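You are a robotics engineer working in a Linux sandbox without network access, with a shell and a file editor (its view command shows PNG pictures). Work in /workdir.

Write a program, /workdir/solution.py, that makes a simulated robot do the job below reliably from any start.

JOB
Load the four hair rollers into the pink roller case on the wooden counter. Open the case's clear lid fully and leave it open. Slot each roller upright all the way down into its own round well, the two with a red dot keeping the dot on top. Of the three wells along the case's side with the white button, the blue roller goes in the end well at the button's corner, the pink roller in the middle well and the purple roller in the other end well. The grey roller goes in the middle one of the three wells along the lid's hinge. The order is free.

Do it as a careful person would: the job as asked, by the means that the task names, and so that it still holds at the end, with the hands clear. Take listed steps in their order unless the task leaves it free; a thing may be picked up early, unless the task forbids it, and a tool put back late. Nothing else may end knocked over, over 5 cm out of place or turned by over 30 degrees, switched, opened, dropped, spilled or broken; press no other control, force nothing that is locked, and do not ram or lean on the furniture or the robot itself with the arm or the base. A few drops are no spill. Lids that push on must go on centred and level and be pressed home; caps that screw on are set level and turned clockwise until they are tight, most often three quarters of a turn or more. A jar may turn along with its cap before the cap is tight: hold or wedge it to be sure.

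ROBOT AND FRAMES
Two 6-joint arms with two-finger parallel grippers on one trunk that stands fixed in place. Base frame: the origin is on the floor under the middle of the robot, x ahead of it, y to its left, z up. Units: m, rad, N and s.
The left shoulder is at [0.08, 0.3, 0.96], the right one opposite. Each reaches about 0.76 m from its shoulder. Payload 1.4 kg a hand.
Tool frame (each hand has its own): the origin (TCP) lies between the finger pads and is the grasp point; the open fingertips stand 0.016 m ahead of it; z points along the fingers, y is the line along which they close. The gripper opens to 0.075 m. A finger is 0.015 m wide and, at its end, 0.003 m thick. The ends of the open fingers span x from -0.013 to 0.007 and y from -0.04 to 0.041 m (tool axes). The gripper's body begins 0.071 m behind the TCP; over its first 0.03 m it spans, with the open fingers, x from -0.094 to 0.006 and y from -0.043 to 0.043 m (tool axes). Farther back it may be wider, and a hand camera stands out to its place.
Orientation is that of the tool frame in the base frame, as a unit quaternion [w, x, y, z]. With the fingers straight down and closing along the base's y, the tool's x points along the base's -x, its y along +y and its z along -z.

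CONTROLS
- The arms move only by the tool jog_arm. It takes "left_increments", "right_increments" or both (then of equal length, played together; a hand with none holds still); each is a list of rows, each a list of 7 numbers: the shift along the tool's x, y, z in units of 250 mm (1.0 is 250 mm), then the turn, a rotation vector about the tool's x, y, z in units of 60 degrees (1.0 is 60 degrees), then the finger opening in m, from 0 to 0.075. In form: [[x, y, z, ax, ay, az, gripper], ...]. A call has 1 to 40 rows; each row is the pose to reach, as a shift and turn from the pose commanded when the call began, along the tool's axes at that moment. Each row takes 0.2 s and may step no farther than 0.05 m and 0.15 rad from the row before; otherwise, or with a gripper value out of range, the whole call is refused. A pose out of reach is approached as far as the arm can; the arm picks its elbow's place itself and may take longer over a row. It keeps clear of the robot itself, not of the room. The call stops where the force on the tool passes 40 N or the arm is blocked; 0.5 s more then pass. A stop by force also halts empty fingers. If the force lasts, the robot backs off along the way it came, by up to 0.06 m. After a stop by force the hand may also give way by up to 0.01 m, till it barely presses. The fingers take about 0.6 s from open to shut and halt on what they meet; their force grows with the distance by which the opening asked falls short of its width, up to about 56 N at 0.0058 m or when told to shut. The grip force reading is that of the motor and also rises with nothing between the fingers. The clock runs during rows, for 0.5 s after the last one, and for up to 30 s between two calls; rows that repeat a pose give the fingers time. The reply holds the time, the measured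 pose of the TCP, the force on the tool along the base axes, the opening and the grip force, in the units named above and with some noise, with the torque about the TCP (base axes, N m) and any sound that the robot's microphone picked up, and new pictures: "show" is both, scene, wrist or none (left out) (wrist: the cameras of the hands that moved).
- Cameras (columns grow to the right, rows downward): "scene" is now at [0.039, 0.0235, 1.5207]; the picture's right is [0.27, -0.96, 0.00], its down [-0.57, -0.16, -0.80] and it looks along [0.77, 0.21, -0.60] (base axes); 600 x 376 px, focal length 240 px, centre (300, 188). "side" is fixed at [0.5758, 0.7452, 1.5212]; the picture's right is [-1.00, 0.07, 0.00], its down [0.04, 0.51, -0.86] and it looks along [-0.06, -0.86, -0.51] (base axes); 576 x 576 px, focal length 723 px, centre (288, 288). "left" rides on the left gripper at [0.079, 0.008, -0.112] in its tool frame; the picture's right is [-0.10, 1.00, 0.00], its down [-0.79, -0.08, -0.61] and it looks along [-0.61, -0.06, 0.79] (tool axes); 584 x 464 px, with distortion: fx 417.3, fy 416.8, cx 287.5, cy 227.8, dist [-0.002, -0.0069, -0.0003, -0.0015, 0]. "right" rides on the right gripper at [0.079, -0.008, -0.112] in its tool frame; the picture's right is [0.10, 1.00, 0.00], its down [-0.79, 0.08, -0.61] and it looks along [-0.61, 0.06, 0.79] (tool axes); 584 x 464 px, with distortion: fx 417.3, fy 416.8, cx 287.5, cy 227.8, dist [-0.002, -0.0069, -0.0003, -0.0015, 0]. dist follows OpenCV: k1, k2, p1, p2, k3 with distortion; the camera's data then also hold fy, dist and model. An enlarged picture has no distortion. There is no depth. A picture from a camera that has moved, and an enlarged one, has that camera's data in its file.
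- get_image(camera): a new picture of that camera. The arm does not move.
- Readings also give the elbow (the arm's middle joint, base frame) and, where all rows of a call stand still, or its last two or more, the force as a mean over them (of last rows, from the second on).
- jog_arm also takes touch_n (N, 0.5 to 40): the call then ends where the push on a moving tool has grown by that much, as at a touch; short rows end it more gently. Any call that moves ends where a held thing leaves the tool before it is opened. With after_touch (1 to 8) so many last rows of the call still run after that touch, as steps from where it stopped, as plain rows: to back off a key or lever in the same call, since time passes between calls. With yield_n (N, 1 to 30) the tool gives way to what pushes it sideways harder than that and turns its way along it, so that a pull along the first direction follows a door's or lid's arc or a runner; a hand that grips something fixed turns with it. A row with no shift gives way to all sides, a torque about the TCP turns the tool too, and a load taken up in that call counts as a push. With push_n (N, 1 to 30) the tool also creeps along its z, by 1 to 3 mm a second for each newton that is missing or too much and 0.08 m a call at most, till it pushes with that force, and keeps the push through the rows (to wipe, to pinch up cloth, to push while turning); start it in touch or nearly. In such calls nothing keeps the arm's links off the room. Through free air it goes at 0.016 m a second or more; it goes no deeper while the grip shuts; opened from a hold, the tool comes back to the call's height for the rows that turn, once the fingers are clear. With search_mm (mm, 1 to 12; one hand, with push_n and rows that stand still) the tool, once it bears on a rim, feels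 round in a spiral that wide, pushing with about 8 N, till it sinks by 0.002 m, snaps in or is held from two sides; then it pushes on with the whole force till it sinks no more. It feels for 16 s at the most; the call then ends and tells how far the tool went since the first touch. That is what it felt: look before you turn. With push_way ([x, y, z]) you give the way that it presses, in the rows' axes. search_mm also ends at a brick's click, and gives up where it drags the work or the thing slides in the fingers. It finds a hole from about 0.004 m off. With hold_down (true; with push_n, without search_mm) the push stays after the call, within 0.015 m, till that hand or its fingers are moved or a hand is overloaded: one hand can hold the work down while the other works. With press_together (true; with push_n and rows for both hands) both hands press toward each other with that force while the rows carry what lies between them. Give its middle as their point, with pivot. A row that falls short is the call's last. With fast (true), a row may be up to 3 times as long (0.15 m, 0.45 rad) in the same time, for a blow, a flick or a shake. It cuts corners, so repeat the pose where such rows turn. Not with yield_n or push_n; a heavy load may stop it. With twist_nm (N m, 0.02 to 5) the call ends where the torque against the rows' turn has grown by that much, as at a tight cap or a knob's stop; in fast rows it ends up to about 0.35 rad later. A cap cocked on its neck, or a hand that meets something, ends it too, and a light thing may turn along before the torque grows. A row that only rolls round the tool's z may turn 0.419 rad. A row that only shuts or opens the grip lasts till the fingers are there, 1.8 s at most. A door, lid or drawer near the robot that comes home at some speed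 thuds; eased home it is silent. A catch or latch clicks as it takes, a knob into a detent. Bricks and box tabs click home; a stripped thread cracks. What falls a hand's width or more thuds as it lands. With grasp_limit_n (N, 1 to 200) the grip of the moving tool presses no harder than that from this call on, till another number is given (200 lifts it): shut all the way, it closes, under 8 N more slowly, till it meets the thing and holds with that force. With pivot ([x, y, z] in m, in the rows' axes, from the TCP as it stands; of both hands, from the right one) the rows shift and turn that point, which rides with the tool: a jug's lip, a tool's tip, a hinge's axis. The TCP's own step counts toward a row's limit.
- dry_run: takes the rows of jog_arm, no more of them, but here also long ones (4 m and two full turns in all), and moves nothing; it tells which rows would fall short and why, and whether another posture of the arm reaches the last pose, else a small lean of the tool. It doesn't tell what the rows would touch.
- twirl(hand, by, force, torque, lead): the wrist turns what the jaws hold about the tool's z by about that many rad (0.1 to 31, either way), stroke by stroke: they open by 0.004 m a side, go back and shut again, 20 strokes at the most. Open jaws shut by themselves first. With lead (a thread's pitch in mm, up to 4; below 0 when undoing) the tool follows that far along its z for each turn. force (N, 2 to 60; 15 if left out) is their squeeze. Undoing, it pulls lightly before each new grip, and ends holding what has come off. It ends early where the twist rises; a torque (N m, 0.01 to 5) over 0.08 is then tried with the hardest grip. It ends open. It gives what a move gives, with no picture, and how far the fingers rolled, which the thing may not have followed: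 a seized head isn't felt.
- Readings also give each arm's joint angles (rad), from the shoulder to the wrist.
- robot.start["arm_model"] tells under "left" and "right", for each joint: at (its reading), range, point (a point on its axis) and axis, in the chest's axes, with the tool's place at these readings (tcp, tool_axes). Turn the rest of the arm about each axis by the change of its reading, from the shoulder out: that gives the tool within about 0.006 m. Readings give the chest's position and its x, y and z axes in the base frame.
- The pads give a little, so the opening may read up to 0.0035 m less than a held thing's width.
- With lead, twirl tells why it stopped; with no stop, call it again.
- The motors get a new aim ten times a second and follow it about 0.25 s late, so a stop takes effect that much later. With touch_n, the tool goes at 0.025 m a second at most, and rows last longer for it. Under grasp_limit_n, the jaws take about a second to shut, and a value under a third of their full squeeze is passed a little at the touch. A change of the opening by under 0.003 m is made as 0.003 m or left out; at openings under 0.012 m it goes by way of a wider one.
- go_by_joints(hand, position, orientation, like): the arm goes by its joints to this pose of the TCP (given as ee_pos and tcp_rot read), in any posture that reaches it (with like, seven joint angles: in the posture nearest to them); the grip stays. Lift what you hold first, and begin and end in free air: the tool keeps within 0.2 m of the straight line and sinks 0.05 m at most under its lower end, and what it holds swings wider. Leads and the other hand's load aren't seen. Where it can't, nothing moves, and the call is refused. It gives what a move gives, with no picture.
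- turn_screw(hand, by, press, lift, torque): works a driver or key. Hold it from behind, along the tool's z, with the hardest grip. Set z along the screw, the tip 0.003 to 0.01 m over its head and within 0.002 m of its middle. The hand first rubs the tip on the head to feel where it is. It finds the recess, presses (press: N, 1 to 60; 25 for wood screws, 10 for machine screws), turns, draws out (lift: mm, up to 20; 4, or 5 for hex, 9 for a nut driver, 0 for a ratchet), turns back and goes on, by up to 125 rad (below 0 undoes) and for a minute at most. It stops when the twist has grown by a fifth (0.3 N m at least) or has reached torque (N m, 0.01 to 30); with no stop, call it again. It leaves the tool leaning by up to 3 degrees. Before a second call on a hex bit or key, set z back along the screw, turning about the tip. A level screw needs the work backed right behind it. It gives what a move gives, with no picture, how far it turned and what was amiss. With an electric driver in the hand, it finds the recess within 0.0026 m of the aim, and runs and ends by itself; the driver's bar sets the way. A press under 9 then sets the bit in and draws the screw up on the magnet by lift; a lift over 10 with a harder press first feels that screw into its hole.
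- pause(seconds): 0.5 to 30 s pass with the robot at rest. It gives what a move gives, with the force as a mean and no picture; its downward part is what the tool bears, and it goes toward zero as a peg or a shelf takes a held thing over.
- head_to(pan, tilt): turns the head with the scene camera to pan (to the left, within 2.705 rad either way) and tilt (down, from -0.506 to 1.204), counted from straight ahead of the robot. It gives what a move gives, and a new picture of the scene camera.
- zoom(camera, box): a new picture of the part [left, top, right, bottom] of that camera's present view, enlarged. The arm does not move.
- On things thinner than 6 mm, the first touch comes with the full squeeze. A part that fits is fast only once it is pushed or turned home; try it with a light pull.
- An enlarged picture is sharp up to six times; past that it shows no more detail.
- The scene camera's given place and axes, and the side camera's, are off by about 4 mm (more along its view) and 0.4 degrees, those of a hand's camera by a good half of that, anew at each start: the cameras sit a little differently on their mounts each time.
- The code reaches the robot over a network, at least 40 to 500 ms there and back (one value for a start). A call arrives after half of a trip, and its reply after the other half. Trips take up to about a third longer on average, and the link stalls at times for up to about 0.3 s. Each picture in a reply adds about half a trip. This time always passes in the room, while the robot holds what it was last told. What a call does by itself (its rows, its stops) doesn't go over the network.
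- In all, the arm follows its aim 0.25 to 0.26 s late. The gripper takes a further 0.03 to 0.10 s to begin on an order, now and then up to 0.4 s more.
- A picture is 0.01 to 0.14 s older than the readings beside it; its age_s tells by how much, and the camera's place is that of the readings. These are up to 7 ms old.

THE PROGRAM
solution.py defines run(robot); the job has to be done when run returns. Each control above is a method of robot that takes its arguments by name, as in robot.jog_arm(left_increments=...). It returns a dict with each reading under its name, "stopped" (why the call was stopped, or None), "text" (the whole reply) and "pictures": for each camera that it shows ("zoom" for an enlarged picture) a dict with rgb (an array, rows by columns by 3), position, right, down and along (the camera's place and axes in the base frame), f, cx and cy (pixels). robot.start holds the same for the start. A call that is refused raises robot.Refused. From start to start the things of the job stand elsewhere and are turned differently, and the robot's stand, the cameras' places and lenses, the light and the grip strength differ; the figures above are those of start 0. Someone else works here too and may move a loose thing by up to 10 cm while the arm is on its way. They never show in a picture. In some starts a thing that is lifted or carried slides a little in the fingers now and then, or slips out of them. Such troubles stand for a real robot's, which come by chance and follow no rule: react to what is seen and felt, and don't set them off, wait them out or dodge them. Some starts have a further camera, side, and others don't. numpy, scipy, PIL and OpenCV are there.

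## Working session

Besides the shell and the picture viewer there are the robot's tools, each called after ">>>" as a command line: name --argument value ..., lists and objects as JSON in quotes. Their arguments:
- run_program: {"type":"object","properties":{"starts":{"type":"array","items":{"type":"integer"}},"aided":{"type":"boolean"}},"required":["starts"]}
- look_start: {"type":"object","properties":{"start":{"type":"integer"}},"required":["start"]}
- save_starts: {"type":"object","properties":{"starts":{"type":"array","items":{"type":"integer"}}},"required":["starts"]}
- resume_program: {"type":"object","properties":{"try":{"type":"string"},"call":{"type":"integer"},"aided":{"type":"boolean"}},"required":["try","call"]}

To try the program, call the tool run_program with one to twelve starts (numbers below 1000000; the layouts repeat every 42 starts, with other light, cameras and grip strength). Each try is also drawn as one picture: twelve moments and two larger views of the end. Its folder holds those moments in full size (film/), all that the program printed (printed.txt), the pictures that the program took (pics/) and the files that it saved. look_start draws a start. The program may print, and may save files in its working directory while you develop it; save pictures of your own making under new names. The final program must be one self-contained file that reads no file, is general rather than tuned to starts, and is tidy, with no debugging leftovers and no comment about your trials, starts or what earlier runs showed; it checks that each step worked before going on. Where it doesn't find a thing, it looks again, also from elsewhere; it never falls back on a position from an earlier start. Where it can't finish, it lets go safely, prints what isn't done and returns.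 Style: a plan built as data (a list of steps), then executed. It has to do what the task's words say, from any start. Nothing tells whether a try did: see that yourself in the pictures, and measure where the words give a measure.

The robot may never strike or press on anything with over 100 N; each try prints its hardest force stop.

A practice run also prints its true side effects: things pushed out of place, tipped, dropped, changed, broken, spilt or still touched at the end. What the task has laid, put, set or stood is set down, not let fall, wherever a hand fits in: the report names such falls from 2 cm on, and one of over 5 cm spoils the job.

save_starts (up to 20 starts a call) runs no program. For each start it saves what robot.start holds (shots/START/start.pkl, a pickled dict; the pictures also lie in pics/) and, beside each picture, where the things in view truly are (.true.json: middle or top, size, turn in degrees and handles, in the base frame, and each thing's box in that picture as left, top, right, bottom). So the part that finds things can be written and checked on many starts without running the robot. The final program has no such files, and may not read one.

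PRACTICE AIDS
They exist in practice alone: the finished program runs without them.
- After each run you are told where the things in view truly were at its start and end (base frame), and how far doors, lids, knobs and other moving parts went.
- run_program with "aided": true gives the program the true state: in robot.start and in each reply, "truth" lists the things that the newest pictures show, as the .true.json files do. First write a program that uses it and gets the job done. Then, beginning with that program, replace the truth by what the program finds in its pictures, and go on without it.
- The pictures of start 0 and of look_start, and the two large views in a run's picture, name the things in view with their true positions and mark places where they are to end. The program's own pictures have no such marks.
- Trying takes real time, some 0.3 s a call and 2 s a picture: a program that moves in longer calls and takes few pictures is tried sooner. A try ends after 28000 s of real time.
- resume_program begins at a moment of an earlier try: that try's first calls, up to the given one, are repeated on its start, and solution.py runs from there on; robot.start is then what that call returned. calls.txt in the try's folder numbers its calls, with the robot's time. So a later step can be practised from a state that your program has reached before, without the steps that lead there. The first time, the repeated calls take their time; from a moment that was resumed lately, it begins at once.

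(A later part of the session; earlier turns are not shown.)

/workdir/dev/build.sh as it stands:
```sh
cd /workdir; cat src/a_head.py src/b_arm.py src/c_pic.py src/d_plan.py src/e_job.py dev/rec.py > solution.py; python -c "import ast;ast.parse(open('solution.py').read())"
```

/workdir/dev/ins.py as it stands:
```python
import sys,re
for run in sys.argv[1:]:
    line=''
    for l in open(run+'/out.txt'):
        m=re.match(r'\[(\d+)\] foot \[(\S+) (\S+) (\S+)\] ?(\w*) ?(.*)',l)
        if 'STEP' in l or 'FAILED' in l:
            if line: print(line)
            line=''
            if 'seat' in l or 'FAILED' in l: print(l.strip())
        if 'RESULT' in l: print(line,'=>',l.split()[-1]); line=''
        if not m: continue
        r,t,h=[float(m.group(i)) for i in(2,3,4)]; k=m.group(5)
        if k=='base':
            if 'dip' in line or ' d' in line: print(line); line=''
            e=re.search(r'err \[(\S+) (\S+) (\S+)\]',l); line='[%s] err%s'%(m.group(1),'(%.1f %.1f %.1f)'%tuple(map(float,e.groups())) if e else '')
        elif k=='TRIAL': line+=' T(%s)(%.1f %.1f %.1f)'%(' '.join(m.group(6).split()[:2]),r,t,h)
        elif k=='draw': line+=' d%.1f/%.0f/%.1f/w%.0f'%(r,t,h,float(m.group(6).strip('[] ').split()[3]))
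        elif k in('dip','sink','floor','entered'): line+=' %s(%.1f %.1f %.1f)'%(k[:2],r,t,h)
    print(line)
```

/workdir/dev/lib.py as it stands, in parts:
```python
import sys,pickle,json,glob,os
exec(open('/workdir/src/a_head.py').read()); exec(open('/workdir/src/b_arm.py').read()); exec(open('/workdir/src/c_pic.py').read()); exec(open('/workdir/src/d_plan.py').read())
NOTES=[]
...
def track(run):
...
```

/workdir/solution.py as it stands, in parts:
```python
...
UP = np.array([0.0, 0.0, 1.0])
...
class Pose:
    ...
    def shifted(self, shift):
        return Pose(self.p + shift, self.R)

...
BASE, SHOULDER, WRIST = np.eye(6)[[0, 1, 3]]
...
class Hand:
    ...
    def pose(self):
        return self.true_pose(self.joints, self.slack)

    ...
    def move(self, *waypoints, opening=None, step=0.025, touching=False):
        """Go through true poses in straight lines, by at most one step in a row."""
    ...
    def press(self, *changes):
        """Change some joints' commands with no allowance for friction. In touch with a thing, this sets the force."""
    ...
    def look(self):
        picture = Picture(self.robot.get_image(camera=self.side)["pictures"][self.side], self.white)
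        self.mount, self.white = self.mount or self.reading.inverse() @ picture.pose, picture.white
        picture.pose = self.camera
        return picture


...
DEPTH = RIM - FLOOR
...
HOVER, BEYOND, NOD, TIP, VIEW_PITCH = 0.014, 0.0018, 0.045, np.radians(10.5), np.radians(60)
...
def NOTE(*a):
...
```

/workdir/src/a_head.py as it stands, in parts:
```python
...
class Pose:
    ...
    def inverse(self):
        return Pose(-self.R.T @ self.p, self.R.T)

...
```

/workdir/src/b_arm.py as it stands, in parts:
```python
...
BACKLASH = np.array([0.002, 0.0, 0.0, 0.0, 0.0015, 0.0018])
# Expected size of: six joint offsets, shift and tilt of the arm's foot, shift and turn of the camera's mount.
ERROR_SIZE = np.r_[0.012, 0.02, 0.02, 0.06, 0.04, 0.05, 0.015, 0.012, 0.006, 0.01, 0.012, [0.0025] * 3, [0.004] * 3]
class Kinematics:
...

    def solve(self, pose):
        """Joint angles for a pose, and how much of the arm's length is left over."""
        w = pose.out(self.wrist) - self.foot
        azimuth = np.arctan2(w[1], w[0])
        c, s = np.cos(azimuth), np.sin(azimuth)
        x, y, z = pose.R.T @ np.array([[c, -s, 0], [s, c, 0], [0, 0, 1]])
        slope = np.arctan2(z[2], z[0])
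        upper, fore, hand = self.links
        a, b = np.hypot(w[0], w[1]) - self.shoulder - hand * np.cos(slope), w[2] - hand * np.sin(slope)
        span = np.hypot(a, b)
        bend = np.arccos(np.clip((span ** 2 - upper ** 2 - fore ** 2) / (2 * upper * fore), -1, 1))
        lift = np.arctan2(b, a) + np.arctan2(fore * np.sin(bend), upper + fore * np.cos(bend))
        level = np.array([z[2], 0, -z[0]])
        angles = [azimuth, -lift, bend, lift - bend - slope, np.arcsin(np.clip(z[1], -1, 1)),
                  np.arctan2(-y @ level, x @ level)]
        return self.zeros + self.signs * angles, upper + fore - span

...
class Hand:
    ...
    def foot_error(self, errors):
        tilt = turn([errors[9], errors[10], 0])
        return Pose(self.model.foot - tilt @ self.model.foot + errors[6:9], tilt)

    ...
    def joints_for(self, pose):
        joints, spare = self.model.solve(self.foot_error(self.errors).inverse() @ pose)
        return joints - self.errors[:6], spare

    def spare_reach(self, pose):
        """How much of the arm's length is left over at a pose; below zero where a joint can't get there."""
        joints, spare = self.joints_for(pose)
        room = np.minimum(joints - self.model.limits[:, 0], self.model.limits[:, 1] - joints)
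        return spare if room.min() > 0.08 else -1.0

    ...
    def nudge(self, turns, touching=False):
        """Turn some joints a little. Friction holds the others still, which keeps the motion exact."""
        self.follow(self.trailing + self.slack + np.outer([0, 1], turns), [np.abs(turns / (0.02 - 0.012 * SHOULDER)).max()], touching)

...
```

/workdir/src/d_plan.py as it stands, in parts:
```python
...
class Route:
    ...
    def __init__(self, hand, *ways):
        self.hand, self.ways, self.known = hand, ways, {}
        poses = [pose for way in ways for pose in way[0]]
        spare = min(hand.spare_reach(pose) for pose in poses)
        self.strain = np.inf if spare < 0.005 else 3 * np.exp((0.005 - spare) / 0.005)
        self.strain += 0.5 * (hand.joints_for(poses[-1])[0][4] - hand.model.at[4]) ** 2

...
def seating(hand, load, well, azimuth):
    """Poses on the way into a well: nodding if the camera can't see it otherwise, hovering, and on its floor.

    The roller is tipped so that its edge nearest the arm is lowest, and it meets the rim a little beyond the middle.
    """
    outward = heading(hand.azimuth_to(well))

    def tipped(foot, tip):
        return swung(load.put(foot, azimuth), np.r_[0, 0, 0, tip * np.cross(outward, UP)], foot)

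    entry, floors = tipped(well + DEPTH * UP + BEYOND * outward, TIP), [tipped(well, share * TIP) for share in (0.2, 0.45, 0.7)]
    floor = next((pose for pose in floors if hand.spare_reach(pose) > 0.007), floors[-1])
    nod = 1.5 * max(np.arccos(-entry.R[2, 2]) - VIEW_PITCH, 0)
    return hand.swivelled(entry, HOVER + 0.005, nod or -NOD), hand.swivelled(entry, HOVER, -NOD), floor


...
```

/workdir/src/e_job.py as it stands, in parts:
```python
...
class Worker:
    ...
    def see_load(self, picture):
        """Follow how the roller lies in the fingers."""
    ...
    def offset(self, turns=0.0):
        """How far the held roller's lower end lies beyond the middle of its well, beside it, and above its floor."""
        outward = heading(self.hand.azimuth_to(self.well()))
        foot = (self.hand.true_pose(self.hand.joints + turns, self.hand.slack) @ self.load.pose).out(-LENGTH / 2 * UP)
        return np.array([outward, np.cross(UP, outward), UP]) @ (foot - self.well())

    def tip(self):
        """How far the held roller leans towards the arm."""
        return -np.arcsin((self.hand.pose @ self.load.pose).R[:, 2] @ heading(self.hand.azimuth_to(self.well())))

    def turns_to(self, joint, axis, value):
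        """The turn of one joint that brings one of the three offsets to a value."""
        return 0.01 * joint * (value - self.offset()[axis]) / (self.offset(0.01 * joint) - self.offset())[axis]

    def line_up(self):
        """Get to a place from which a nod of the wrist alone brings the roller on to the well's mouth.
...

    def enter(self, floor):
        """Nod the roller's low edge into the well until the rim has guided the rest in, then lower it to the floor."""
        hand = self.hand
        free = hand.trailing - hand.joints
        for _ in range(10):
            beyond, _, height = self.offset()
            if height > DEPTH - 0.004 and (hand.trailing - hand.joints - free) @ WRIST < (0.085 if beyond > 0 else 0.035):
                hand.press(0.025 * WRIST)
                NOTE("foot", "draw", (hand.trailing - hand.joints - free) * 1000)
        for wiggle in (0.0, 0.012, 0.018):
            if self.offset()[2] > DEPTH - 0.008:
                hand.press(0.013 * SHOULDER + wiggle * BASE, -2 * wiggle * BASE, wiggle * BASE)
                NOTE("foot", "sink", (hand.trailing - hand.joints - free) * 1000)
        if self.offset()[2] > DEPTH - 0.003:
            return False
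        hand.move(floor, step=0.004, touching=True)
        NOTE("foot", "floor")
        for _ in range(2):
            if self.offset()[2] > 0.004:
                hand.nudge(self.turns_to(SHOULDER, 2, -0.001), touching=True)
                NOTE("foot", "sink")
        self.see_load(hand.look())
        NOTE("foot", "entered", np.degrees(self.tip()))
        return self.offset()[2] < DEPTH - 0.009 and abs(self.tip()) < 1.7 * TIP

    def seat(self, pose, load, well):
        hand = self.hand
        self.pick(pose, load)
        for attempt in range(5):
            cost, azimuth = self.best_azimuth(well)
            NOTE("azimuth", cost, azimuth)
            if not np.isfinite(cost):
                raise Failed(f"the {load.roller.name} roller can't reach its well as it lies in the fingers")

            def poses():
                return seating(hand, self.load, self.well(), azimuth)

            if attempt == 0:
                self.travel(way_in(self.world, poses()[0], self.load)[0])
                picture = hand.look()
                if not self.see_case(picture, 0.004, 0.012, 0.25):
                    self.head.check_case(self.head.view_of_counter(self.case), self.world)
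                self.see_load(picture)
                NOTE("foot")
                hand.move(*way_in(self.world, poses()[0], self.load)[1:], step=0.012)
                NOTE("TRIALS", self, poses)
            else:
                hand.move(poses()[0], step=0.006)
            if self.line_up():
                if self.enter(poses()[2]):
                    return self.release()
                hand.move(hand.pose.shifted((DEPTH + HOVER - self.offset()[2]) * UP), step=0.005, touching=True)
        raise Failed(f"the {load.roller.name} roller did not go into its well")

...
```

```bash
cd /workdir && python - <<'EOF'
p='src/e_job.py'; s=open(p).read()
a=s.index('    def enter(self, floor):'); b=s.index('    def seat(self')
s=s[:a]+'''    def sink(self, height):
        """Bear down with the shoulder, wiggling sideways, till the roller's lower end is at this height."""
        for wiggle in (0.0, 0.012, 0.018):
            if self.offset()[2] > height:
                self.hand.press(0.013 * SHOULDER + wiggle * BASE, -2 * wiggle * BASE, wiggle * BASE)
                NOTE("foot", "sink")

    def enter(self, floor):
        """Nod the roller's low edge into the well until the rim has guided the rest in, then lower it to the floor."""
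        hand, inside = self.hand, DEPTH - 0.008
        free = hand.trailing - hand.joints
        for _ in range(12):
            beyond, _, height = self.offset()
            held_back = (hand.trailing - hand.joints - free) @ WRIST
            if height > inside and held_back < (0.085 if beyond > 0 else 0.055):
                hand.press((0.025 if held_back < 0.04 else 0.018) * WRIST)
                NOTE("foot", "draw", (hand.trailing - hand.joints - free) * 1000)
        self.sink(inside)
        if self.offset()[2] < DEPTH - 0.003:
            hand.move(floor, step=0.004, touching=True)
            NOTE("foot", "floor")
        if self.offset()[2] > inside + 0.002:
            return False
        self.sink(0.005)
        hand.press(hand.joints + free - hand.trailing)
        self.see_load(hand.look())
        NOTE("foot", "entered", np.degrees(self.tip()))
        return self.offset()[2] < inside and abs(self.tip()) < 1.7 * TIP

'''+s[b:]
open(p,'w').write(s)
EOF
cat > dev/exp2.py <<'EOF'
def trials(self,poses):
    if not self.load.roller.dotted: return
    hand=self.hand
    for er,et in [(0,0),(0,0),(0,0)] if self.load.roller.name=='grey' else [(0,0)]:
        for k in range(3):
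            if self.line_up(): break
            NOTE('RESULT','noline')
        NOTE('foot','TRIAL',er,et)
        ok=self.enter(poses()[2])
        NOTE('RESULT',self.load.roller.name,er,et,ok)
        hand.move(hand.pose.shifted((DEPTH + HOVER - self.offset()[2]) * UP), step=0.005, touching=True)
        hand.move(poses()[0],step=0.006)
EOF
sh dev/build.sh && cat dev/exp2.py >> solution.py && python -c "import solution"
```

```text
(no output)
```

>>> run_program --starts '[6,7]' --aided true

```text
start 6: the program ran to its end; ended at 461 s after 223 calls; force stops 6, the hardest at 40 N; side effects: hot roller is still touched; picture: runs/021_start6/film.png
truly, at the start (base frame, m): heated roller set lid middle [0.689, -0.01, 0.938], turned to -0.0 degrees (shut 0.0, open 105.0); heated roller middle [0.562, 0.068, 0.88], turned 59.0 degrees; back middle roller well top [0.736, -0.01, 0.885], turned -90.0 degrees; heated roller middle [0.601, 0.161, 0.88], turned 4.0 degrees; front left roller well top [0.684, 0.05, 0.885], turned -90.0 degrees; hair curler middle [0.516, -0.058, 0.88], turned -70.0 degrees; front middle roller well top [0.684, -0.01, 0.885], turned -90.0 degrees; hair curler middle [0.534, -0.245, 0.88], turned -16.0 degrees; front right roller well top [0.684, -0.07, 0.885], turned -90.0 degrees; morning pill organiser Sunday lid middle [0.525, 0.347, 0.872], turned to -0.0 degrees (shut 0.0, open 115.0); morning pill organiser Saturday lid middle [0.524, 0.378, 0.872], turned to -0.0 degrees (shut 0.0, open 115.0); morning pill organiser Friday lid middle [0.523, 0.409, 0.872], turned to -0.0 degrees (shut 0.0, open 115.0); morning pill organiser Thursday lid middle [0.522, 0.44, 0.872], turned to -0.0 degrees (shut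 0.0, open 115.0); morning pill organiser middle [0.525, 0.44, 0.86], turned -88.0 degrees; morning pill organiser Wednesday lid middle [0.521, 0.471, 0.872], turned to -0.0 degrees (shut 0.0, open 115.0); morning pill organiser Tuesday lid middle [0.52, 0.502, 0.872], turned to -0.0 degrees (shut 0.0, open 115.0)
truly, at the end (base frame, m): heated roller set lid middle [0.771, -0.009, 1.046], turned to 105.0 degrees (shut 0.0, open 105.0); heated roller middle [0.734, -0.008, 0.923], turned 78.0 degrees; back middle roller well top [0.735, -0.01, 0.885], turned -90.0 degrees; heated roller middle [0.601, 0.161, 0.88], turned 4.0 degrees; front left roller well top [0.683, 0.05, 0.885], turned -90.0 degrees; hair curler middle [0.516, -0.058, 0.88], turned -70.0 degrees; front middle roller well top [0.683, -0.01, 0.885], turned -90.0 degrees; hair curler middle [0.534, -0.245, 0.88], turned -16.0 degrees; front right roller well top [0.683, -0.07, 0.885], turned -90.0 degrees; heated roller set middle [0.709, -0.01, 0.904], turned -90.0 degrees; heated roller set cord middle [0.821, -0.007, 0.881]; heated roller set power button middle [0.639, -0.06, 0.868], slid to -0.0 (shut 0.0, open 0.003); heated roller set plug middle [0.9, -0.01, 0.871], turned -91.0 degrees; aroma diffuser power button middle [0.747, 0.24, 0.87], slid to -0.0 (shut 0.0, open 0.003); aroma diffuser lid middle [0.81, 0.24, 0.973], turned to -0.0 degrees (shut 0.0, open 105.0); aroma diffuser middle [0.81, 0.24, 0.897], turned -90.0 degrees
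truly, parts that move: heated roller set lid turns from 0 (shut) to 105 (open) degrees: -0 at the start, -0 to 105 on the way, 105 at the end; morning pill organiser Sunday lid turns from 0 (shut) to 115 (open) degrees: -0 at the start, -0 to -0 on the way, -0 at the end; morning pill organiser Saturday lid turns from 0 (shut) to 115 (open) degrees: -0 at the start, -0 to -0 on the way, -0 at the end; morning pill organiser Friday lid turns from 0 (shut) to 115 (open) degrees: -0 at the start, -0 to -0 on the way, -0 at the end; morning pill organiser Thursday lid turns from 0 (shut) to 115 (open) degrees: -0 at the start, -0 to -0 on the way, -0 at the end; morning pill organiser Wednesday lid turns from 0 (shut) to 115 (open) degrees: -0 at the start, -0 to -0 on the way, -0 at the end; morning pill organiser Tuesday lid turns from 0 (shut) to 115 (open) degrees: -0 at the start, -0 to -0 on the way, -0 at the end; heated roller set power button slides from 0 (shut) to 3 (open) mm: -0 at the start, -0 to -0 on the way, -0 at the end
the grey roller was moved
the left arm stopped short (stopped in row 11 (left hand): the force on the tool passed its limit at 40 N (the readings are from after the stop); the commanded pose is now the measured one)
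the left arm stopped short (stopped in row 7 (left hand): the force on the tool passed its limit at 40 N (the readings are from after the stop); the commanded pose is now the measured one)
the left arm stopped short (stopped in row 13 (left hand): the force on the tool passed its limit at 40 N (the readings are from after the stop); the commanded pose is now the measured one)
the left arm stopped short (stopped in row 6 (left hand): the force on the tool passed its limit at 40 N (the readings are from after the stop); the commanded pose is now the measured one)
the left arm stopped short (stopped in row 6 (left hand): the force on the tool passed its limit at 40 N (the readings are from after the stop); the commanded pose is now the measured one)
the left arm stopped short (stopped in row 4 (left hand): the force on the tool passed its limit at 40 N (the readings are from after the stop); the commanded pose is now the measured one)
the left hand could not get clear
Not done: the grey roller is not in its well; the pink roller is not in its well; the blue roller is not in its well; the purple roller is not in its well

start 7: the program ran to its end; ended at 591 s after 300 calls; force stops 0; side effects: none; picture: runs/021_start7/film.png
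truly, at the start (base frame, m): heated roller set lid middle [0.689, -0.01, 0.938], turned to -0.0 degrees (shut 0.0, open 105.0); heated roller middle [0.515, 0.057, 0.88], turned 162.0 degrees; back middle roller well top [0.736, -0.01, 0.885], turned -90.0 degrees; heated roller middle [0.577, 0.168, 0.88], turned 176.0 degrees; front left roller well top [0.684, 0.05, 0.885], turned -90.0 degrees; hair curler middle [0.533, -0.029, 0.88], turned -41.0 degrees; hair curler middle [0.569, -0.125, 0.88], turned -110.0 degrees; front right roller well top [0.684, -0.07, 0.885], turned -90.0 degrees; morning pill organiser Thursday lid middle [0.522, 0.44, 0.872], turned to -0.0 degrees (shut 0.0, open 115.0); morning pill organiser middle [0.525, 0.44, 0.86], turned -88.0 degrees; morning pill organiser Wednesday lid middle [0.521, 0.471, 0.872], turned to -0.0 degrees (shut 0.0, open 115.0); morning pill organiser Tuesday lid middle [0.52, 0.502, 0.872], turned to -0.0 degrees (shut 0.0, open 115.0); morning pill organiser Monday lid middle [0.519, 0.533, 0.872], turned to -0.0 degrees (shut 0.0, open 115.0); face cloth middle [0.595, -0.48, 0.855], its own corners [[0.474, -0.424, 0.853], [0.474, -0.427, 0.859], [0.713, -0.429, 0.859], [0.714, -0.426, 0.853]], 59% lying open; inhaler cup middle [0.62, 0.53, 0.885], turned -90.0 degrees; first aid unit top drawer middle [0.667, 0.29, 0.707], slid to 0.0 (shut 0.0, open 0.36)
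truly, at the end (base frame, m): heated roller set lid middle [0.772, -0.01, 1.046], turned to 105.0 degrees (shut 0.0, open 105.0); heated roller middle [0.736, -0.011, 0.915], turned 175.0 degrees; back middle roller well top [0.736, -0.01, 0.885], turned -90.0 degrees; heated roller middle [0.683, 0.05, 0.915], turned -165.0 degrees; front left roller well top [0.684, 0.05, 0.885], turned -90.0 degrees; hair curler middle [0.685, -0.007, 0.915], turned -58.0 degrees; front middle roller well top [0.684, -0.01, 0.885], turned -90.0 degrees; hair curler middle [0.685, -0.07, 0.915], turned -112.0 degrees; front right roller well top [0.684, -0.07, 0.885], turned -90.0 degrees; morning pill organiser Saturday lid middle [0.524, 0.378, 0.872], turned to -0.0 degrees (shut 0.0, open 115.0); morning pill organiser Friday lid middle [0.523, 0.409, 0.872], turned to -0.0 degrees (shut 0.0, open 115.0); morning pill organiser Sunday lid middle [0.525, 0.347, 0.872], turned to -0.0 degrees (shut 0.0, open 115.0); morning pill organiser Thursday lid middle [0.522, 0.44, 0.872], turned to -0.0 degrees (shut 0.0, open 115.0); morning pill organiser Wednesday lid middle [0.521, 0.471, 0.872], turned to -0.0 degrees (shut 0.0, open 115.0); morning pill organiser middle [0.525, 0.44, 0.86], turned -88.0 degrees; morning pill organiser Tuesday lid middle [0.52, 0.502, 0.872], turned to -0.0 degrees (shut 0.0, open 115.0)
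truly, parts that move: heated roller set lid turns from 0 (shut) to 105 (open) degrees: -0 at the start, -0 to 105 on the way, 105 at the end; morning pill organiser Thursday lid turns from 0 (shut) to 115 (open) degrees: -0 at the start, -0 to -0 on the way, -0 at the end; morning pill organiser Wednesday lid turns from 0 (shut) to 115 (open) degrees: -0 at the start, -0 to -0 on the way, -0 at the end; morning pill organiser Tuesday lid turns from 0 (shut) to 115 (open) degrees: -0 at the start, -0 to -0 on the way, -0 at the end; morning pill organiser Monday lid turns from 0 (shut) to 115 (open) degrees: -0 at the start, -0 to -0 on the way, -0 at the end; first aid unit top drawer slides from 0 (shut) to 360 (open) mm: 0 at the start, 0 to 0 on the way, 0 at the end; kettle switch turns from 0 (shut) to 14 (open) degrees: 0 at the start, 0 to 0 on the way, 0 at the end; morning pill organiser Saturday lid turns from 0 (shut) to 115 (open) degrees: -0 at the start, -0 to -0 on the way, -0 at the end
Done: the lid is open and all four rollers are in their wells
```

```bash
cd /workdir; python dev/ins.py runs/021_start6 runs/021_start7 | cut -c1-330; cat > dev/t29.py <<'EOF'
exec(open('dev/lib.py').read())
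run=sys.argv[1]; side=sys.argv[2]; a,b=int(sys.argv[3]),int(sys.argv[4])
start,T=track(run); K,rec=T[side]
start,log,notes=pickle.load(open(run+'/log.pkl','rb'))[:3]
f=lambda v,s=1000:' '.join('%6.0f'%x for x in v*s)
for r in rec:
    if a<=r['i']<=b:
        o=log[r['i']-1][2]
        print(r['i'],'n',len(r['path'])-1,'| q',f(r['q']),'| lag',f(r['path'][-1]-r['q']),'| F',f(r['F'],1),'| spare %.1f'%(K.solve(r['meas'])[1]*1000),'%.1f'%(r['spare']*1000),'STOP' if r['stopped'] else '','gap %.1f'%(o[side+'_finger_gap']*1000))
EOF
grep FAILED runs/021_start6/out.txt | cut -c1-80
```

```text
[65] STEP (seat:l:grey63)
[67] FAILED the grey roller was moved
[72] STEP (seat:l:grey63)
[88] err(0.2 -0.4 -0.2) T(0 0)(6.2 -0.6 30.7) d4.3/-1/27.4/w-8 d0.8/-0/20.2/w-3 d-0.0/-0/19.3/w14 d-0.3/0/18.4/w36 d-0.3/0/18.4/w58 si(-0.2 0.4 17.3) si(0.3 -1.3 14.4) si(1.1 -0.6 11.3) fl(1.8 0.5 10.8) si(2.0 0.9 10.2) si(2.4 1.0 9.7) si(3.5 1.2 7.7) en(0.5 0.9 9.4) => True
[109] err(-0.5 0.0 -0.7) T(0 0)(7.8 -0.7 33.5) d6.4/-1/29.5/w-4 d3.5/-0/24.0/w4 d-0.1/0/17.8/w4 d-0.2/-0/17.4/w27 d-0.7/-0/17.4/w44 d-0.9/-0/17.5/w55 si(-0.8 -0.3 16.9) si(-0.4 -0.2 13.7) fl(1.6 0.9 9.4) si(1.8 0.9 8.6) si(2.5 0.6 8.0) si(2.9 -0.1 6.1) en(0.5 -1.3 7.9) => True
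[130] err(-0.9 -0.4 -0.1) T(0 0)(8.5 -0.6 34.1) d6.8/-1/30.3/w-3 d4.2/-0/25.1/w3 d0.8/0/19.6/w1 d0.6/0/19.3/w24 d-0.4/-0/17.3/w41 d-0.6/-0/17.8/w53 d-0.9/-0/17.3/w63 si(-1.1 -0.3 16.9) si(-0.1 -0.4 13.5) fl(3.0 -0.0 8.3) si(3.7 0.1 6.5) si(4.7 0.0 5.4) si(5.3 -0.2 3.6) en(3.0 -0.5 5.1) => True
[146] FAILED the left arm stopped short (stopped in row 11 (left hand): the force on the tool passed its limit at 40 N (the readings are from after the stop); the commanded pose is now the measured one)
[147] FAILED the left arm stopped short (stopped in row 7 (left hand): the force on the tool passed its limit at 40 N (the readings are from after the stop); the commanded pose is now the measured one)
[159] STEP (seat:l:grey63)
[180] err(-0.6 -0.8 -0.6) T(0 0)(10.6 0.1 35.4) d7.8/-0/29.5/w-22 d4.4/-1/23.5/w-18 d2.6/-1/21.7/w-12 d2.5/-1/20.2/w18 d0.0/-1/17.5/w22 d-0.8/-1/16.2/w47 d-0.9/-2/16.4/w63 si(-0.9 -2.0 15.8) si(-0.3 -1.3 13.4) fl(1.4 0.3 11.6) si(2.1 0.4 10.9) si(2.3 -0.6 10.0) si(3.6 -0.5 8.1) en(1.4 -1.0 9.1) => True
[204] err(-0.2 -0.2 -1.2) T(0 0)(8.7 -0.3 35.8) d6.2/1/30.9/w-10 d2.6/2/22.4/w-10 d2.8/2/22.4/w14 d2.3/2/22.0/w36 d1.3/2/21.4/w42 d0.7/2/20.7/w55 d-0.4/2/19.0/w62 si(-0.7 1.6 17.9) si(0.0 0.9 13.7) fl(3.4 -1.3 8.0) si(4.3 -1.7 7.3) si(4.0 -1.3 6.4) si(6.2 -1.4 1.0) en(2.1 -3.0 2.3) => True
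[220] FAILED the left arm stopped short (stopped in row 13 (left hand): the force on the tool passed its limit at 40 N (the readings are from after the stop); the commanded pose is now the measured one)
[221] FAILED the left arm stopped short (stopped in row 6 (left hand): the force on the tool passed its limit at 40 N (the readings are from after the stop); the commanded pose is now the measured one)
[222] FAILED the left arm stopped short (stopped in row 6 (left hand): the force on the tool passed its limit at 40 N (the readings are from after the stop); the commanded pose is now the measured one)
[223] FAILED the left arm stopped short (stopped in row 4 (left hand): the force on the tool passed its limit at 40 N (the readings are from after the stop); the commanded pose is now the measured one)
[223] FAILED the left hand could not get clear

[65] STEP (seat:l:grey67)
[84] err(-0.6 -0.7 1.8) T(0 0)(6.3 -0.6 31.7) d4.4/-1/26.7/w-6 d3.2/-1/22.7/w8 d2.8/-2/22.4/w22 d2.3/-2/21.8/w44 d2.2/-2/21.6/w60 d-0.9/-1/18.5/w45 d-1.1/-1/18.1/w58 si(-0.7 -1.7 16.8) si(-0.7 -1.7 15.3) si(-0.5 -1.7 14.5) fl(1.0 0.3 11.3) si(1.2 0.4 11.0) si(3.0 0.9 5.7) si(4.3 0.6 0.2) en(-1.1 -1.4 1.5) => True
[107] err(-0.7 -1.2 0.4) T(0 0)(8.1 0.1 36.3) d5.8/0/29.2/w-17 d4.3/0/25.8/w-12 d2.4/1/21.3/w0 d2.1/0/21.0/w21 d1.6/0/20.9/w31 d1.3/0/20.7/w56 d-0.1/-0/17.9/w54 d-0.3/-0/18.2/w68 si(-0.5 -0.0 17.3) si(-1.3 -0.0 13.1) fl(0.7 0.1 2.8) en(-0.6 -0.5 3.5) => True
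[127] err(-1.3 0.0 0.5) T(0 0)(7.7 0.5 33.4) d6.4/0/30.9/w-2 d3.1/0/23.1/w-7 d2.5/0/22.2/w14 d2.0/0/21.8/w29 d1.6/0/21.3/w50 d1.1/0/20.6/w56 d0.4/-0/19.8/w62 d-0.5/0/18.9/w66 si(-1.8 -0.6 16.1) si(-1.3 -0.6 13.0) fl(0.5 -0.3 4.8) en(0.5 -0.2 7.9) => True
[155] err(-0.6 -1.3 0.9) d6.1/-1/30.2/w-7 d3.3/-0/23.7/w-9 d2.0/-0/21.6/w11 d1.0/-1/20.1/w17 d-1.1/-1/17.7/w15 d-1.2/-1/17.5/w37 d-1.5/-2/17.4/w57 si(-1.4 -1.8 16.5) si(-0.9 -1.8 12.9) fl(0.9 -0.6 6.0) si(0.5 -0.5 0.3) en(0.3 -0.8 0.3)
[174] STEP (seat:r:pink58)
[192] err(0.5 -1.6 1.1) d4.2/2/23.7/w-14 d3.5/2/23.2/w4 d3.4/3/23.0/w26 d2.1/3/22.7/w32 d-2.3/2/17.2/w34 d-2.9/2/16.5/w57 si(-3.3 1.8 15.0) si(-2.6 2.1 8.9) fl(1.5 -0.1 1.7) en(1.8 0.5 2.1)
[209] STEP (seat:r:blue55)
[225] err(2.7 -0.7 -0.1) d6.3/2/26.3/w-4 d3.4/1/23.2/w8 d2.6/1/22.6/w27 d1.8/1/22.2/w42 d-1.4/1/20.6/w39 d-1.5/0/20.3/w64 si(-1.5 0.4 19.0) si(-0.9 1.7 13.6) fl(2.0 -1.1 3.1) en(4.0 -2.2 5.7)
[242] STEP (seat:l:purple46)
[258] err(1.1 0.2 0.2) T(0 0)(9.2 -0.4 29.0) d5.2/0/23.8/w-29 d4.0/0/22.4/w-2 d0.0/1/20.2/w8 d0.1/-0/18.2/w36 d-0.3/-0/18.6/w53 d-0.6/-0/18.4/w77 si(-0.4 -0.2 16.9) si(0.0 -0.5 14.3) si(0.4 0.3 13.8) fl(2.1 -0.8 13.4) si(2.3 -1.1 12.9) si(2.6 0.8 11.8) si(2.8 1.2 10.4) en(1.9 0.0 13.0) => True
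[280] err(0.6 0.2 0.8) d7.9/0/25.9/w-14 d3.7/1/22.3/w-6 d1.6/1/22.1/w2 d-0.6/1/20.3/w14 d-0.2/1/19.1/w37 d-0.8/-0/17.8/w56 si(-0.5 0.1 14.1) si(-0.4 -0.2 13.6) fl(1.1 0.1 13.5) si(1.2 0.5 13.0) si(1.5 1.5 11.9) si(2.8 1.8 10.9) en(2.9 2.0 12.4)
[67] FAILED the grey roller was moved 
[146] FAILED the left arm stopped short (stopped in row 11 (left hand): the forc
[147] FAILED the left arm stopped short (stopped in row 7 (left hand): the force
[220] FAILED the left arm stopped short (stopped in row 13 (left hand): the forc
[221] FAILED the left arm stopped short (stopped in row 6 (left hand): the force
[222] FAILED the left arm stopped short (stopped in row 6 (left hand): the force
[223] FAILED the left arm stopped short (stopped in row 4 (left hand): the force
[223] FAILED the left hand could not get clear 
```

View /workdir/runs/021_start6/film.png

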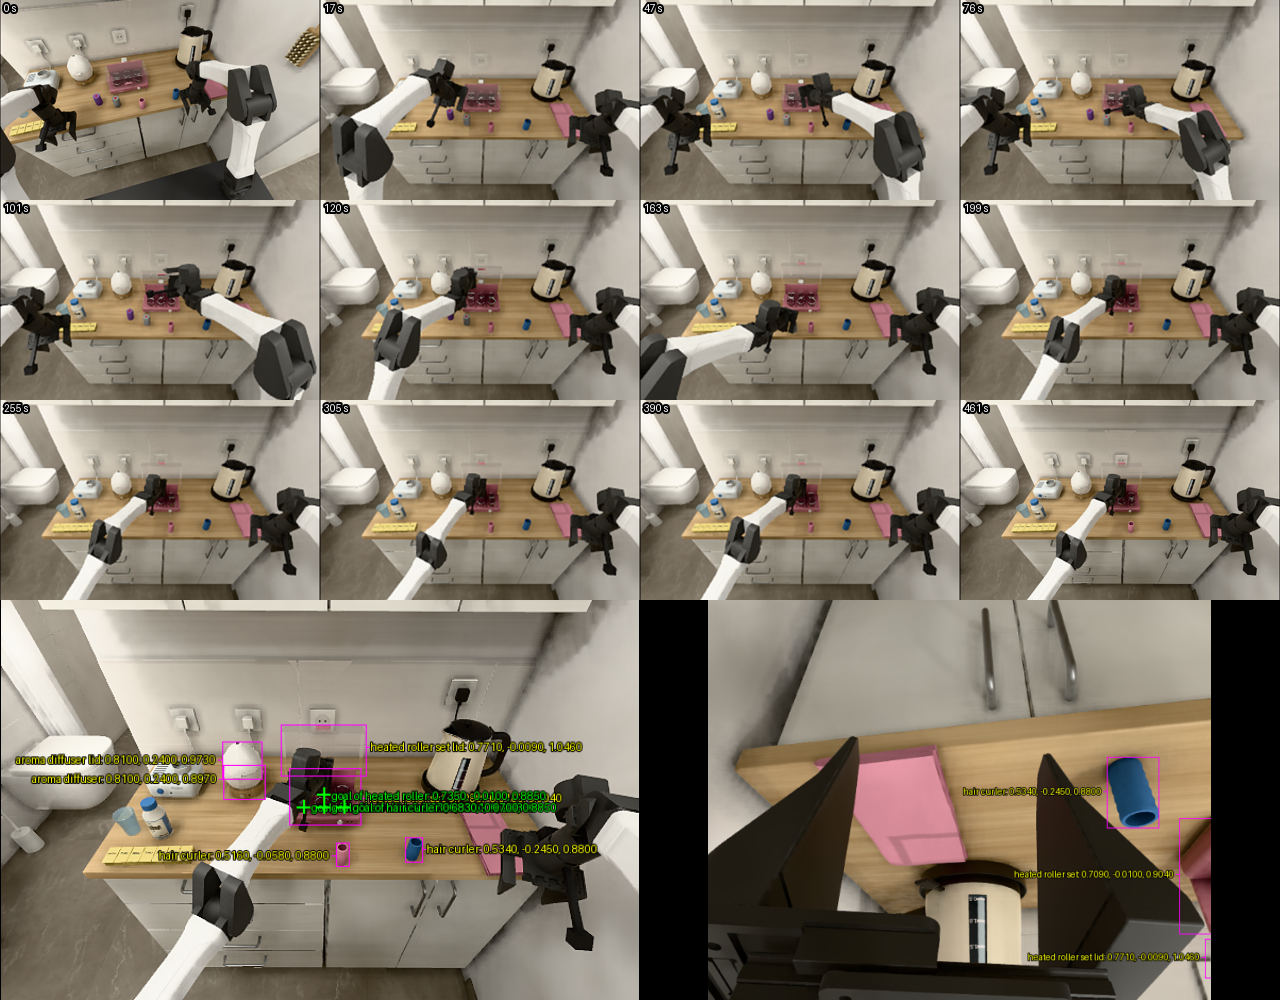

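```bash
cd /workdir && python dev/t29.py runs/021_start6 left 137 152; python dev/t29.py runs/021_start6 left 210 223; python - <<'EOF'
import pickle
start,log,notes=pickle.load(open('runs/021_start6/log.pkl','rb'))[:3]
print(log[145][2]['text'][:900]); print(start['arm_model']['left']['range'])
EOF
```

```text
137 n 3 | q    487   1049    916   -228   1769     48 | lag      2      7      7     59      5     -4 | F     -5      3      1 | spare 29.1 29.7  gap 35.1
138 n 5 | q    486   1050    912   -223   1768     49 | lag      3     19     10     54      6     -5 | F     -6      4     -0 | spare 28.8 29.7  gap 35.1
139 n 10 | q    487   1061    901   -220   1771     49 | lag      2     21     21     51      4     -4 | F     -1      2      0 | spare 27.9 29.7  gap 35.1
140 n 20 | q    476   1192    578     71   1751     64 | lag     -1     16    -21     18     -3      6 | F    -10      5     -1 | spare 7.3 6.4  gap 35.1
141 n 5 | q    476   1205    558     81   1751     67 | lag     -0     17     -1      7     -3      4 | F     -9      4      0 | spare 6.5 6.4  gap 35.1
142 n 10 | q    476   1217    538     89   1753     65 | lag     -1     17     19     -1     -5      5 | F     -6      3      2 | spare 5.7 6.4  gap 35.1
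143 n 14 | q    475   1219    542     82   1744     61 | lag      1     29     14      7      5     10 | F      7     -4      6 | spare 5.9 6.4  gap 35.1
144 n 8 | q    477   1225    523     95   1745     63 | lag      1      5     -1    -17     -9      8 | F      1     -1      0 | spare 5.1 5.1  gap 35.1
146 n 17 | q    476   1277    421    142   1747     66 | lag      5    -12   -156    130      3      6 | F      4     -2     -1 | spare 2.1 0.0 STOP gap 35.1
147 n 38 | q    474   1291    402    155   1744     64 | lag     90   -888   1202   -369     86     38 | F     -2      1     -1 | spare 1.7 115.4 STOP gap 35.1
148 n 37 | q    553    480   1647   -294   1815     86 | lag    174   -625    401    184    174     63 | F      5     -2     -2 | spare 122.3 196.8  gap 35.1
149 n 8 | q    484     87   2182   -412   1612     -5 | lag    213   -709    198    470    203     69 | F      4     -2     -1 | spare 224.6 268.2  gap 35.1
150 n 8 | q    480    354   2156   -642   1601     -2 | lag    182   -732    384    312    178     60 | F     -1      1      0 | spare 219.1 305.0  gap 35.1
152 n 11 | q    487    396   2122   -596   1616      0 | lag    191   -717    424    296    178     85 | F     -0      1      2 | spare 211.9 306.3  gap 35.1
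210 n 3 | q    480   1050    899   -211   1766     36 | lag     96   -700    876   -117    106     38 | F     -3      1      1 | spare 27.7 144.6  gap 34.8
211 n 3 | q    482   1050    896   -200   1766     38 | lag     95   -701    879   -109    106     39 | F      2     -1     -0 | spare 27.5 144.6  gap 34.8
212 n 5 | q    482   1051    899   -201   1768     37 | lag     95   -688    885   -116    103     40 | F     -4      2      1 | spare 27.7 146.1  gap 34.8
213 n 10 | q    482   1062    888   -197   1763     40 | lag     95   -687    904   -128    107     39 | F     -3      2      1 | spare 26.8 147.6  gap 34.8
214 n 19 | q    484   1190    581     72   1758     54 | lag     96   -783   1064   -286     82     55 | F    -10      6     -1 | spare 7.5 122.1  gap 34.8
215 n 5 | q    483   1206    550     90   1756     53 | lag     97   -787   1104   -312     83     57 | F     -6      3      2 | spare 6.2 123.6  gap 34.8
216 n 10 | q    485   1199    570     75   1764     54 | lag     95   -768   1093   -305     75     58 | F     -9      6      2 | spare 7.0 125.1  gap 34.8
217 n 14 | q    484   1222    547     75   1761     54 | lag     96   -778   1125   -313     77     58 | F    -10      4      3 | spare 6.1 126.6  gap 34.8
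218 n 7 | q    482   1217    550     76   1757     58 | lag     98   -799   1090   -310     86     50 | F     -6      2      0 | spare 6.2 121.2  gap 34.8
220 n 18 | q    477   1282    418    148   1754     61 | lag     91   -930   1122   -244     83     46 | F     10     -4     -2 | spare 2.0 105.1 STOP gap 34.8
221 n 37 | q    474   1273    416    148   1745     60 | lag    263  -1451   1526   -115    258     94 | F      2     -1     -1 | spare 2.0 175.6 STOP gap 34.8
222 n 38 | q    474   1268    423    130   1744     62 | lag    683  -1843   1585    299    667    229 | F     -2      1     -2 | spare 2.1 188.6 STOP gap 34.8
223 n 38 | q    474   1286    420    145   1743     57 | lag   1612  -1418   1046   2541   1115   2495 | F     -3      1     -0 | spare 2.1 93.9 STOP gap 34.8
time_s: 305.1
left_ee_pos: [0.7308, -0.0163, 0.9591]
left_tcp_rot: [0.6, 0.109, 0.787, -0.094]
left_wrist_force: [4.2, -2.2, -0.8]
left_wrist_torque: [-0.01, -0.03, -0.06]
left_finger_gap: 0.0351
left_grip_force: 33.5
left_joint angles: [0.476, 1.278, 0.0, 0.419, 0.145, 1.749, 0.066]
left_elbow: [0.3021, 0.175, 1.0359]
right_ee_pos: [0.3386, -0.3836, 0.9936]
right_tcp_rot: [0.149, 0.118, 0.981, -0.021]
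right_wrist_force: [-0.3, 0.4, 0.5]
right_wrist_torque: [-0.03, 0.0, -0.04]
right_finger_gap: 0.075
right_grip_force: 0.1
right_joint angles: [-0.29, -0.04, 0.0, 1.801, 1.079, 1.56, -0.049]
right_elbow: [0.069, -0.3029, 1.224]
left joints allow a turn about the tool's z of: [2.094, -1.92]
chest position: [-0.0001, 0.0, 0.9601]
chest axes: [[1.0, 0.0, 0.0], [0.0, 1.0, 0.0], [0.0, 0.0, 1.0]]
head pan, tilt: [0.0, 0.75]
stops so far: 1, the hardest at 40 N
stopped in row 11 (left hand): the f
[[-2.58309, 3.01942], [-1.53589, 2.05949], [0.0, 0.0], [0.03491, 3.05433], [-1.53589, 1.53589], [0.03491, 3.10669], [-2.05949, 2.05949]]
```

```bash
cd /workdir && python - <<'EOF'
p='src/b_arm.py'; s=open(p).read()
s=s.replace('''    def solve(self, pose):
        """Joint angles for a pose, and how much of the arm's length is left over."""''','''    def solve(self, pose, reserve=0.0):
        """Joint angles for a pose that leave some of the arm's length in reserve, and how much the pose leaves over."""''')
s=s.replace('''        span = np.hypot(a, b)
        bend = np.arccos(np.clip((span ** 2 - upper ** 2 - fore ** 2) / (2 * upper * fore), -1, 1))''','''        spare = upper + fore - np.hypot(a, b)
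        length = upper + fore - max(spare, reserve)
        bend = np.arccos(np.clip((length ** 2 - upper ** 2 - fore ** 2) / (2 * upper * fore), -1, 1))''')
s=s.replace("return self.zeros + self.signs * angles, upper + fore - span","return self.zeros + self.signs * angles, spare")
s=s.replace("joints, spare = self.model.solve(self.foot_error(self.errors).inverse() @ pose)","joints, spare = self.model.solve(self.foot_error(self.errors).inverse() @ pose, RESERVE)")
s=s.replace('''# Expected size of:''','''# With the elbow straighter than this leaves it, the joints' friction reads as a force that stops the arm.
RESERVE = 0.0055
# Expected size of:''')
open(p,'w').write(s)
p='src/d_plan.py'; s=open(p).read()
s=s.replace("self.strain = np.inf if spare < 0.005 else 3 * np.exp((0.005 - spare) / 0.005)","self.strain = np.inf if spare < RESERVE else 4 * np.exp((RESERVE - spare) / 0.005)")
s=s.replace("if hand.spare_reach(pose) > 0.007), floors[-1])","if hand.spare_reach(pose) > 0.016), floors[-1])")
open(p,'w').write(s)
p='src/e_job.py'; s=open(p).read()
s=s.replace('''    def sink(self, height):
        """Bear down with the shoulder, wiggling sideways, till the roller's lower end is at this height."""
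        for wiggle in (0.0, 0.012, 0.018):
            if self.offset()[2] > height:
                self.hand.press(0.013 * SHOULDER + wiggle * BASE, -2 * wiggle * BASE, wiggle * BASE)''','''    def sink(self, height, push):
        """Bear down by steps, wiggling sideways, till the roller's lower end is at this height."""
        for wiggle in (0.0, 0.012, 0.018):
            if self.offset()[2] > height:
                self.hand.press(push + wiggle * BASE, -2 * wiggle * BASE, wiggle * BASE)''')
s=s.replace("self.sink(inside)","self.sink(inside, 0.013 * SHOULDER)").replace("self.sink(0.005)","self.sink(0.005, 0.008 * SHOULDER + 0.02 * WRIST)")
s=s.replace("hand.move(hand.pose.shifted((DEPTH + HOVER - self.offset()[2]) * UP), step=0.005, touching=True)","hand.press(hand.joints + hand.sag - hand.trailing)\n                hand.nudge(self.turns_to(SHOULDER, 2, DEPTH + HOVER + 0.005))") if False else s
open(p,'w').write(s)
EOF
grep -n "free" src/e_job.py | grep -v free_spots
```

```text
176:        """Through the free space to a pose in it."""
379:        free = hand.trailing - hand.joints
382:            held_back = (hand.trailing - hand.joints - free) @ WRIST
385:                NOTE("foot", "draw", (hand.trailing - hand.joints - free) * 1000)
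393:        hand.press(hand.joints + free - hand.trailing)
```

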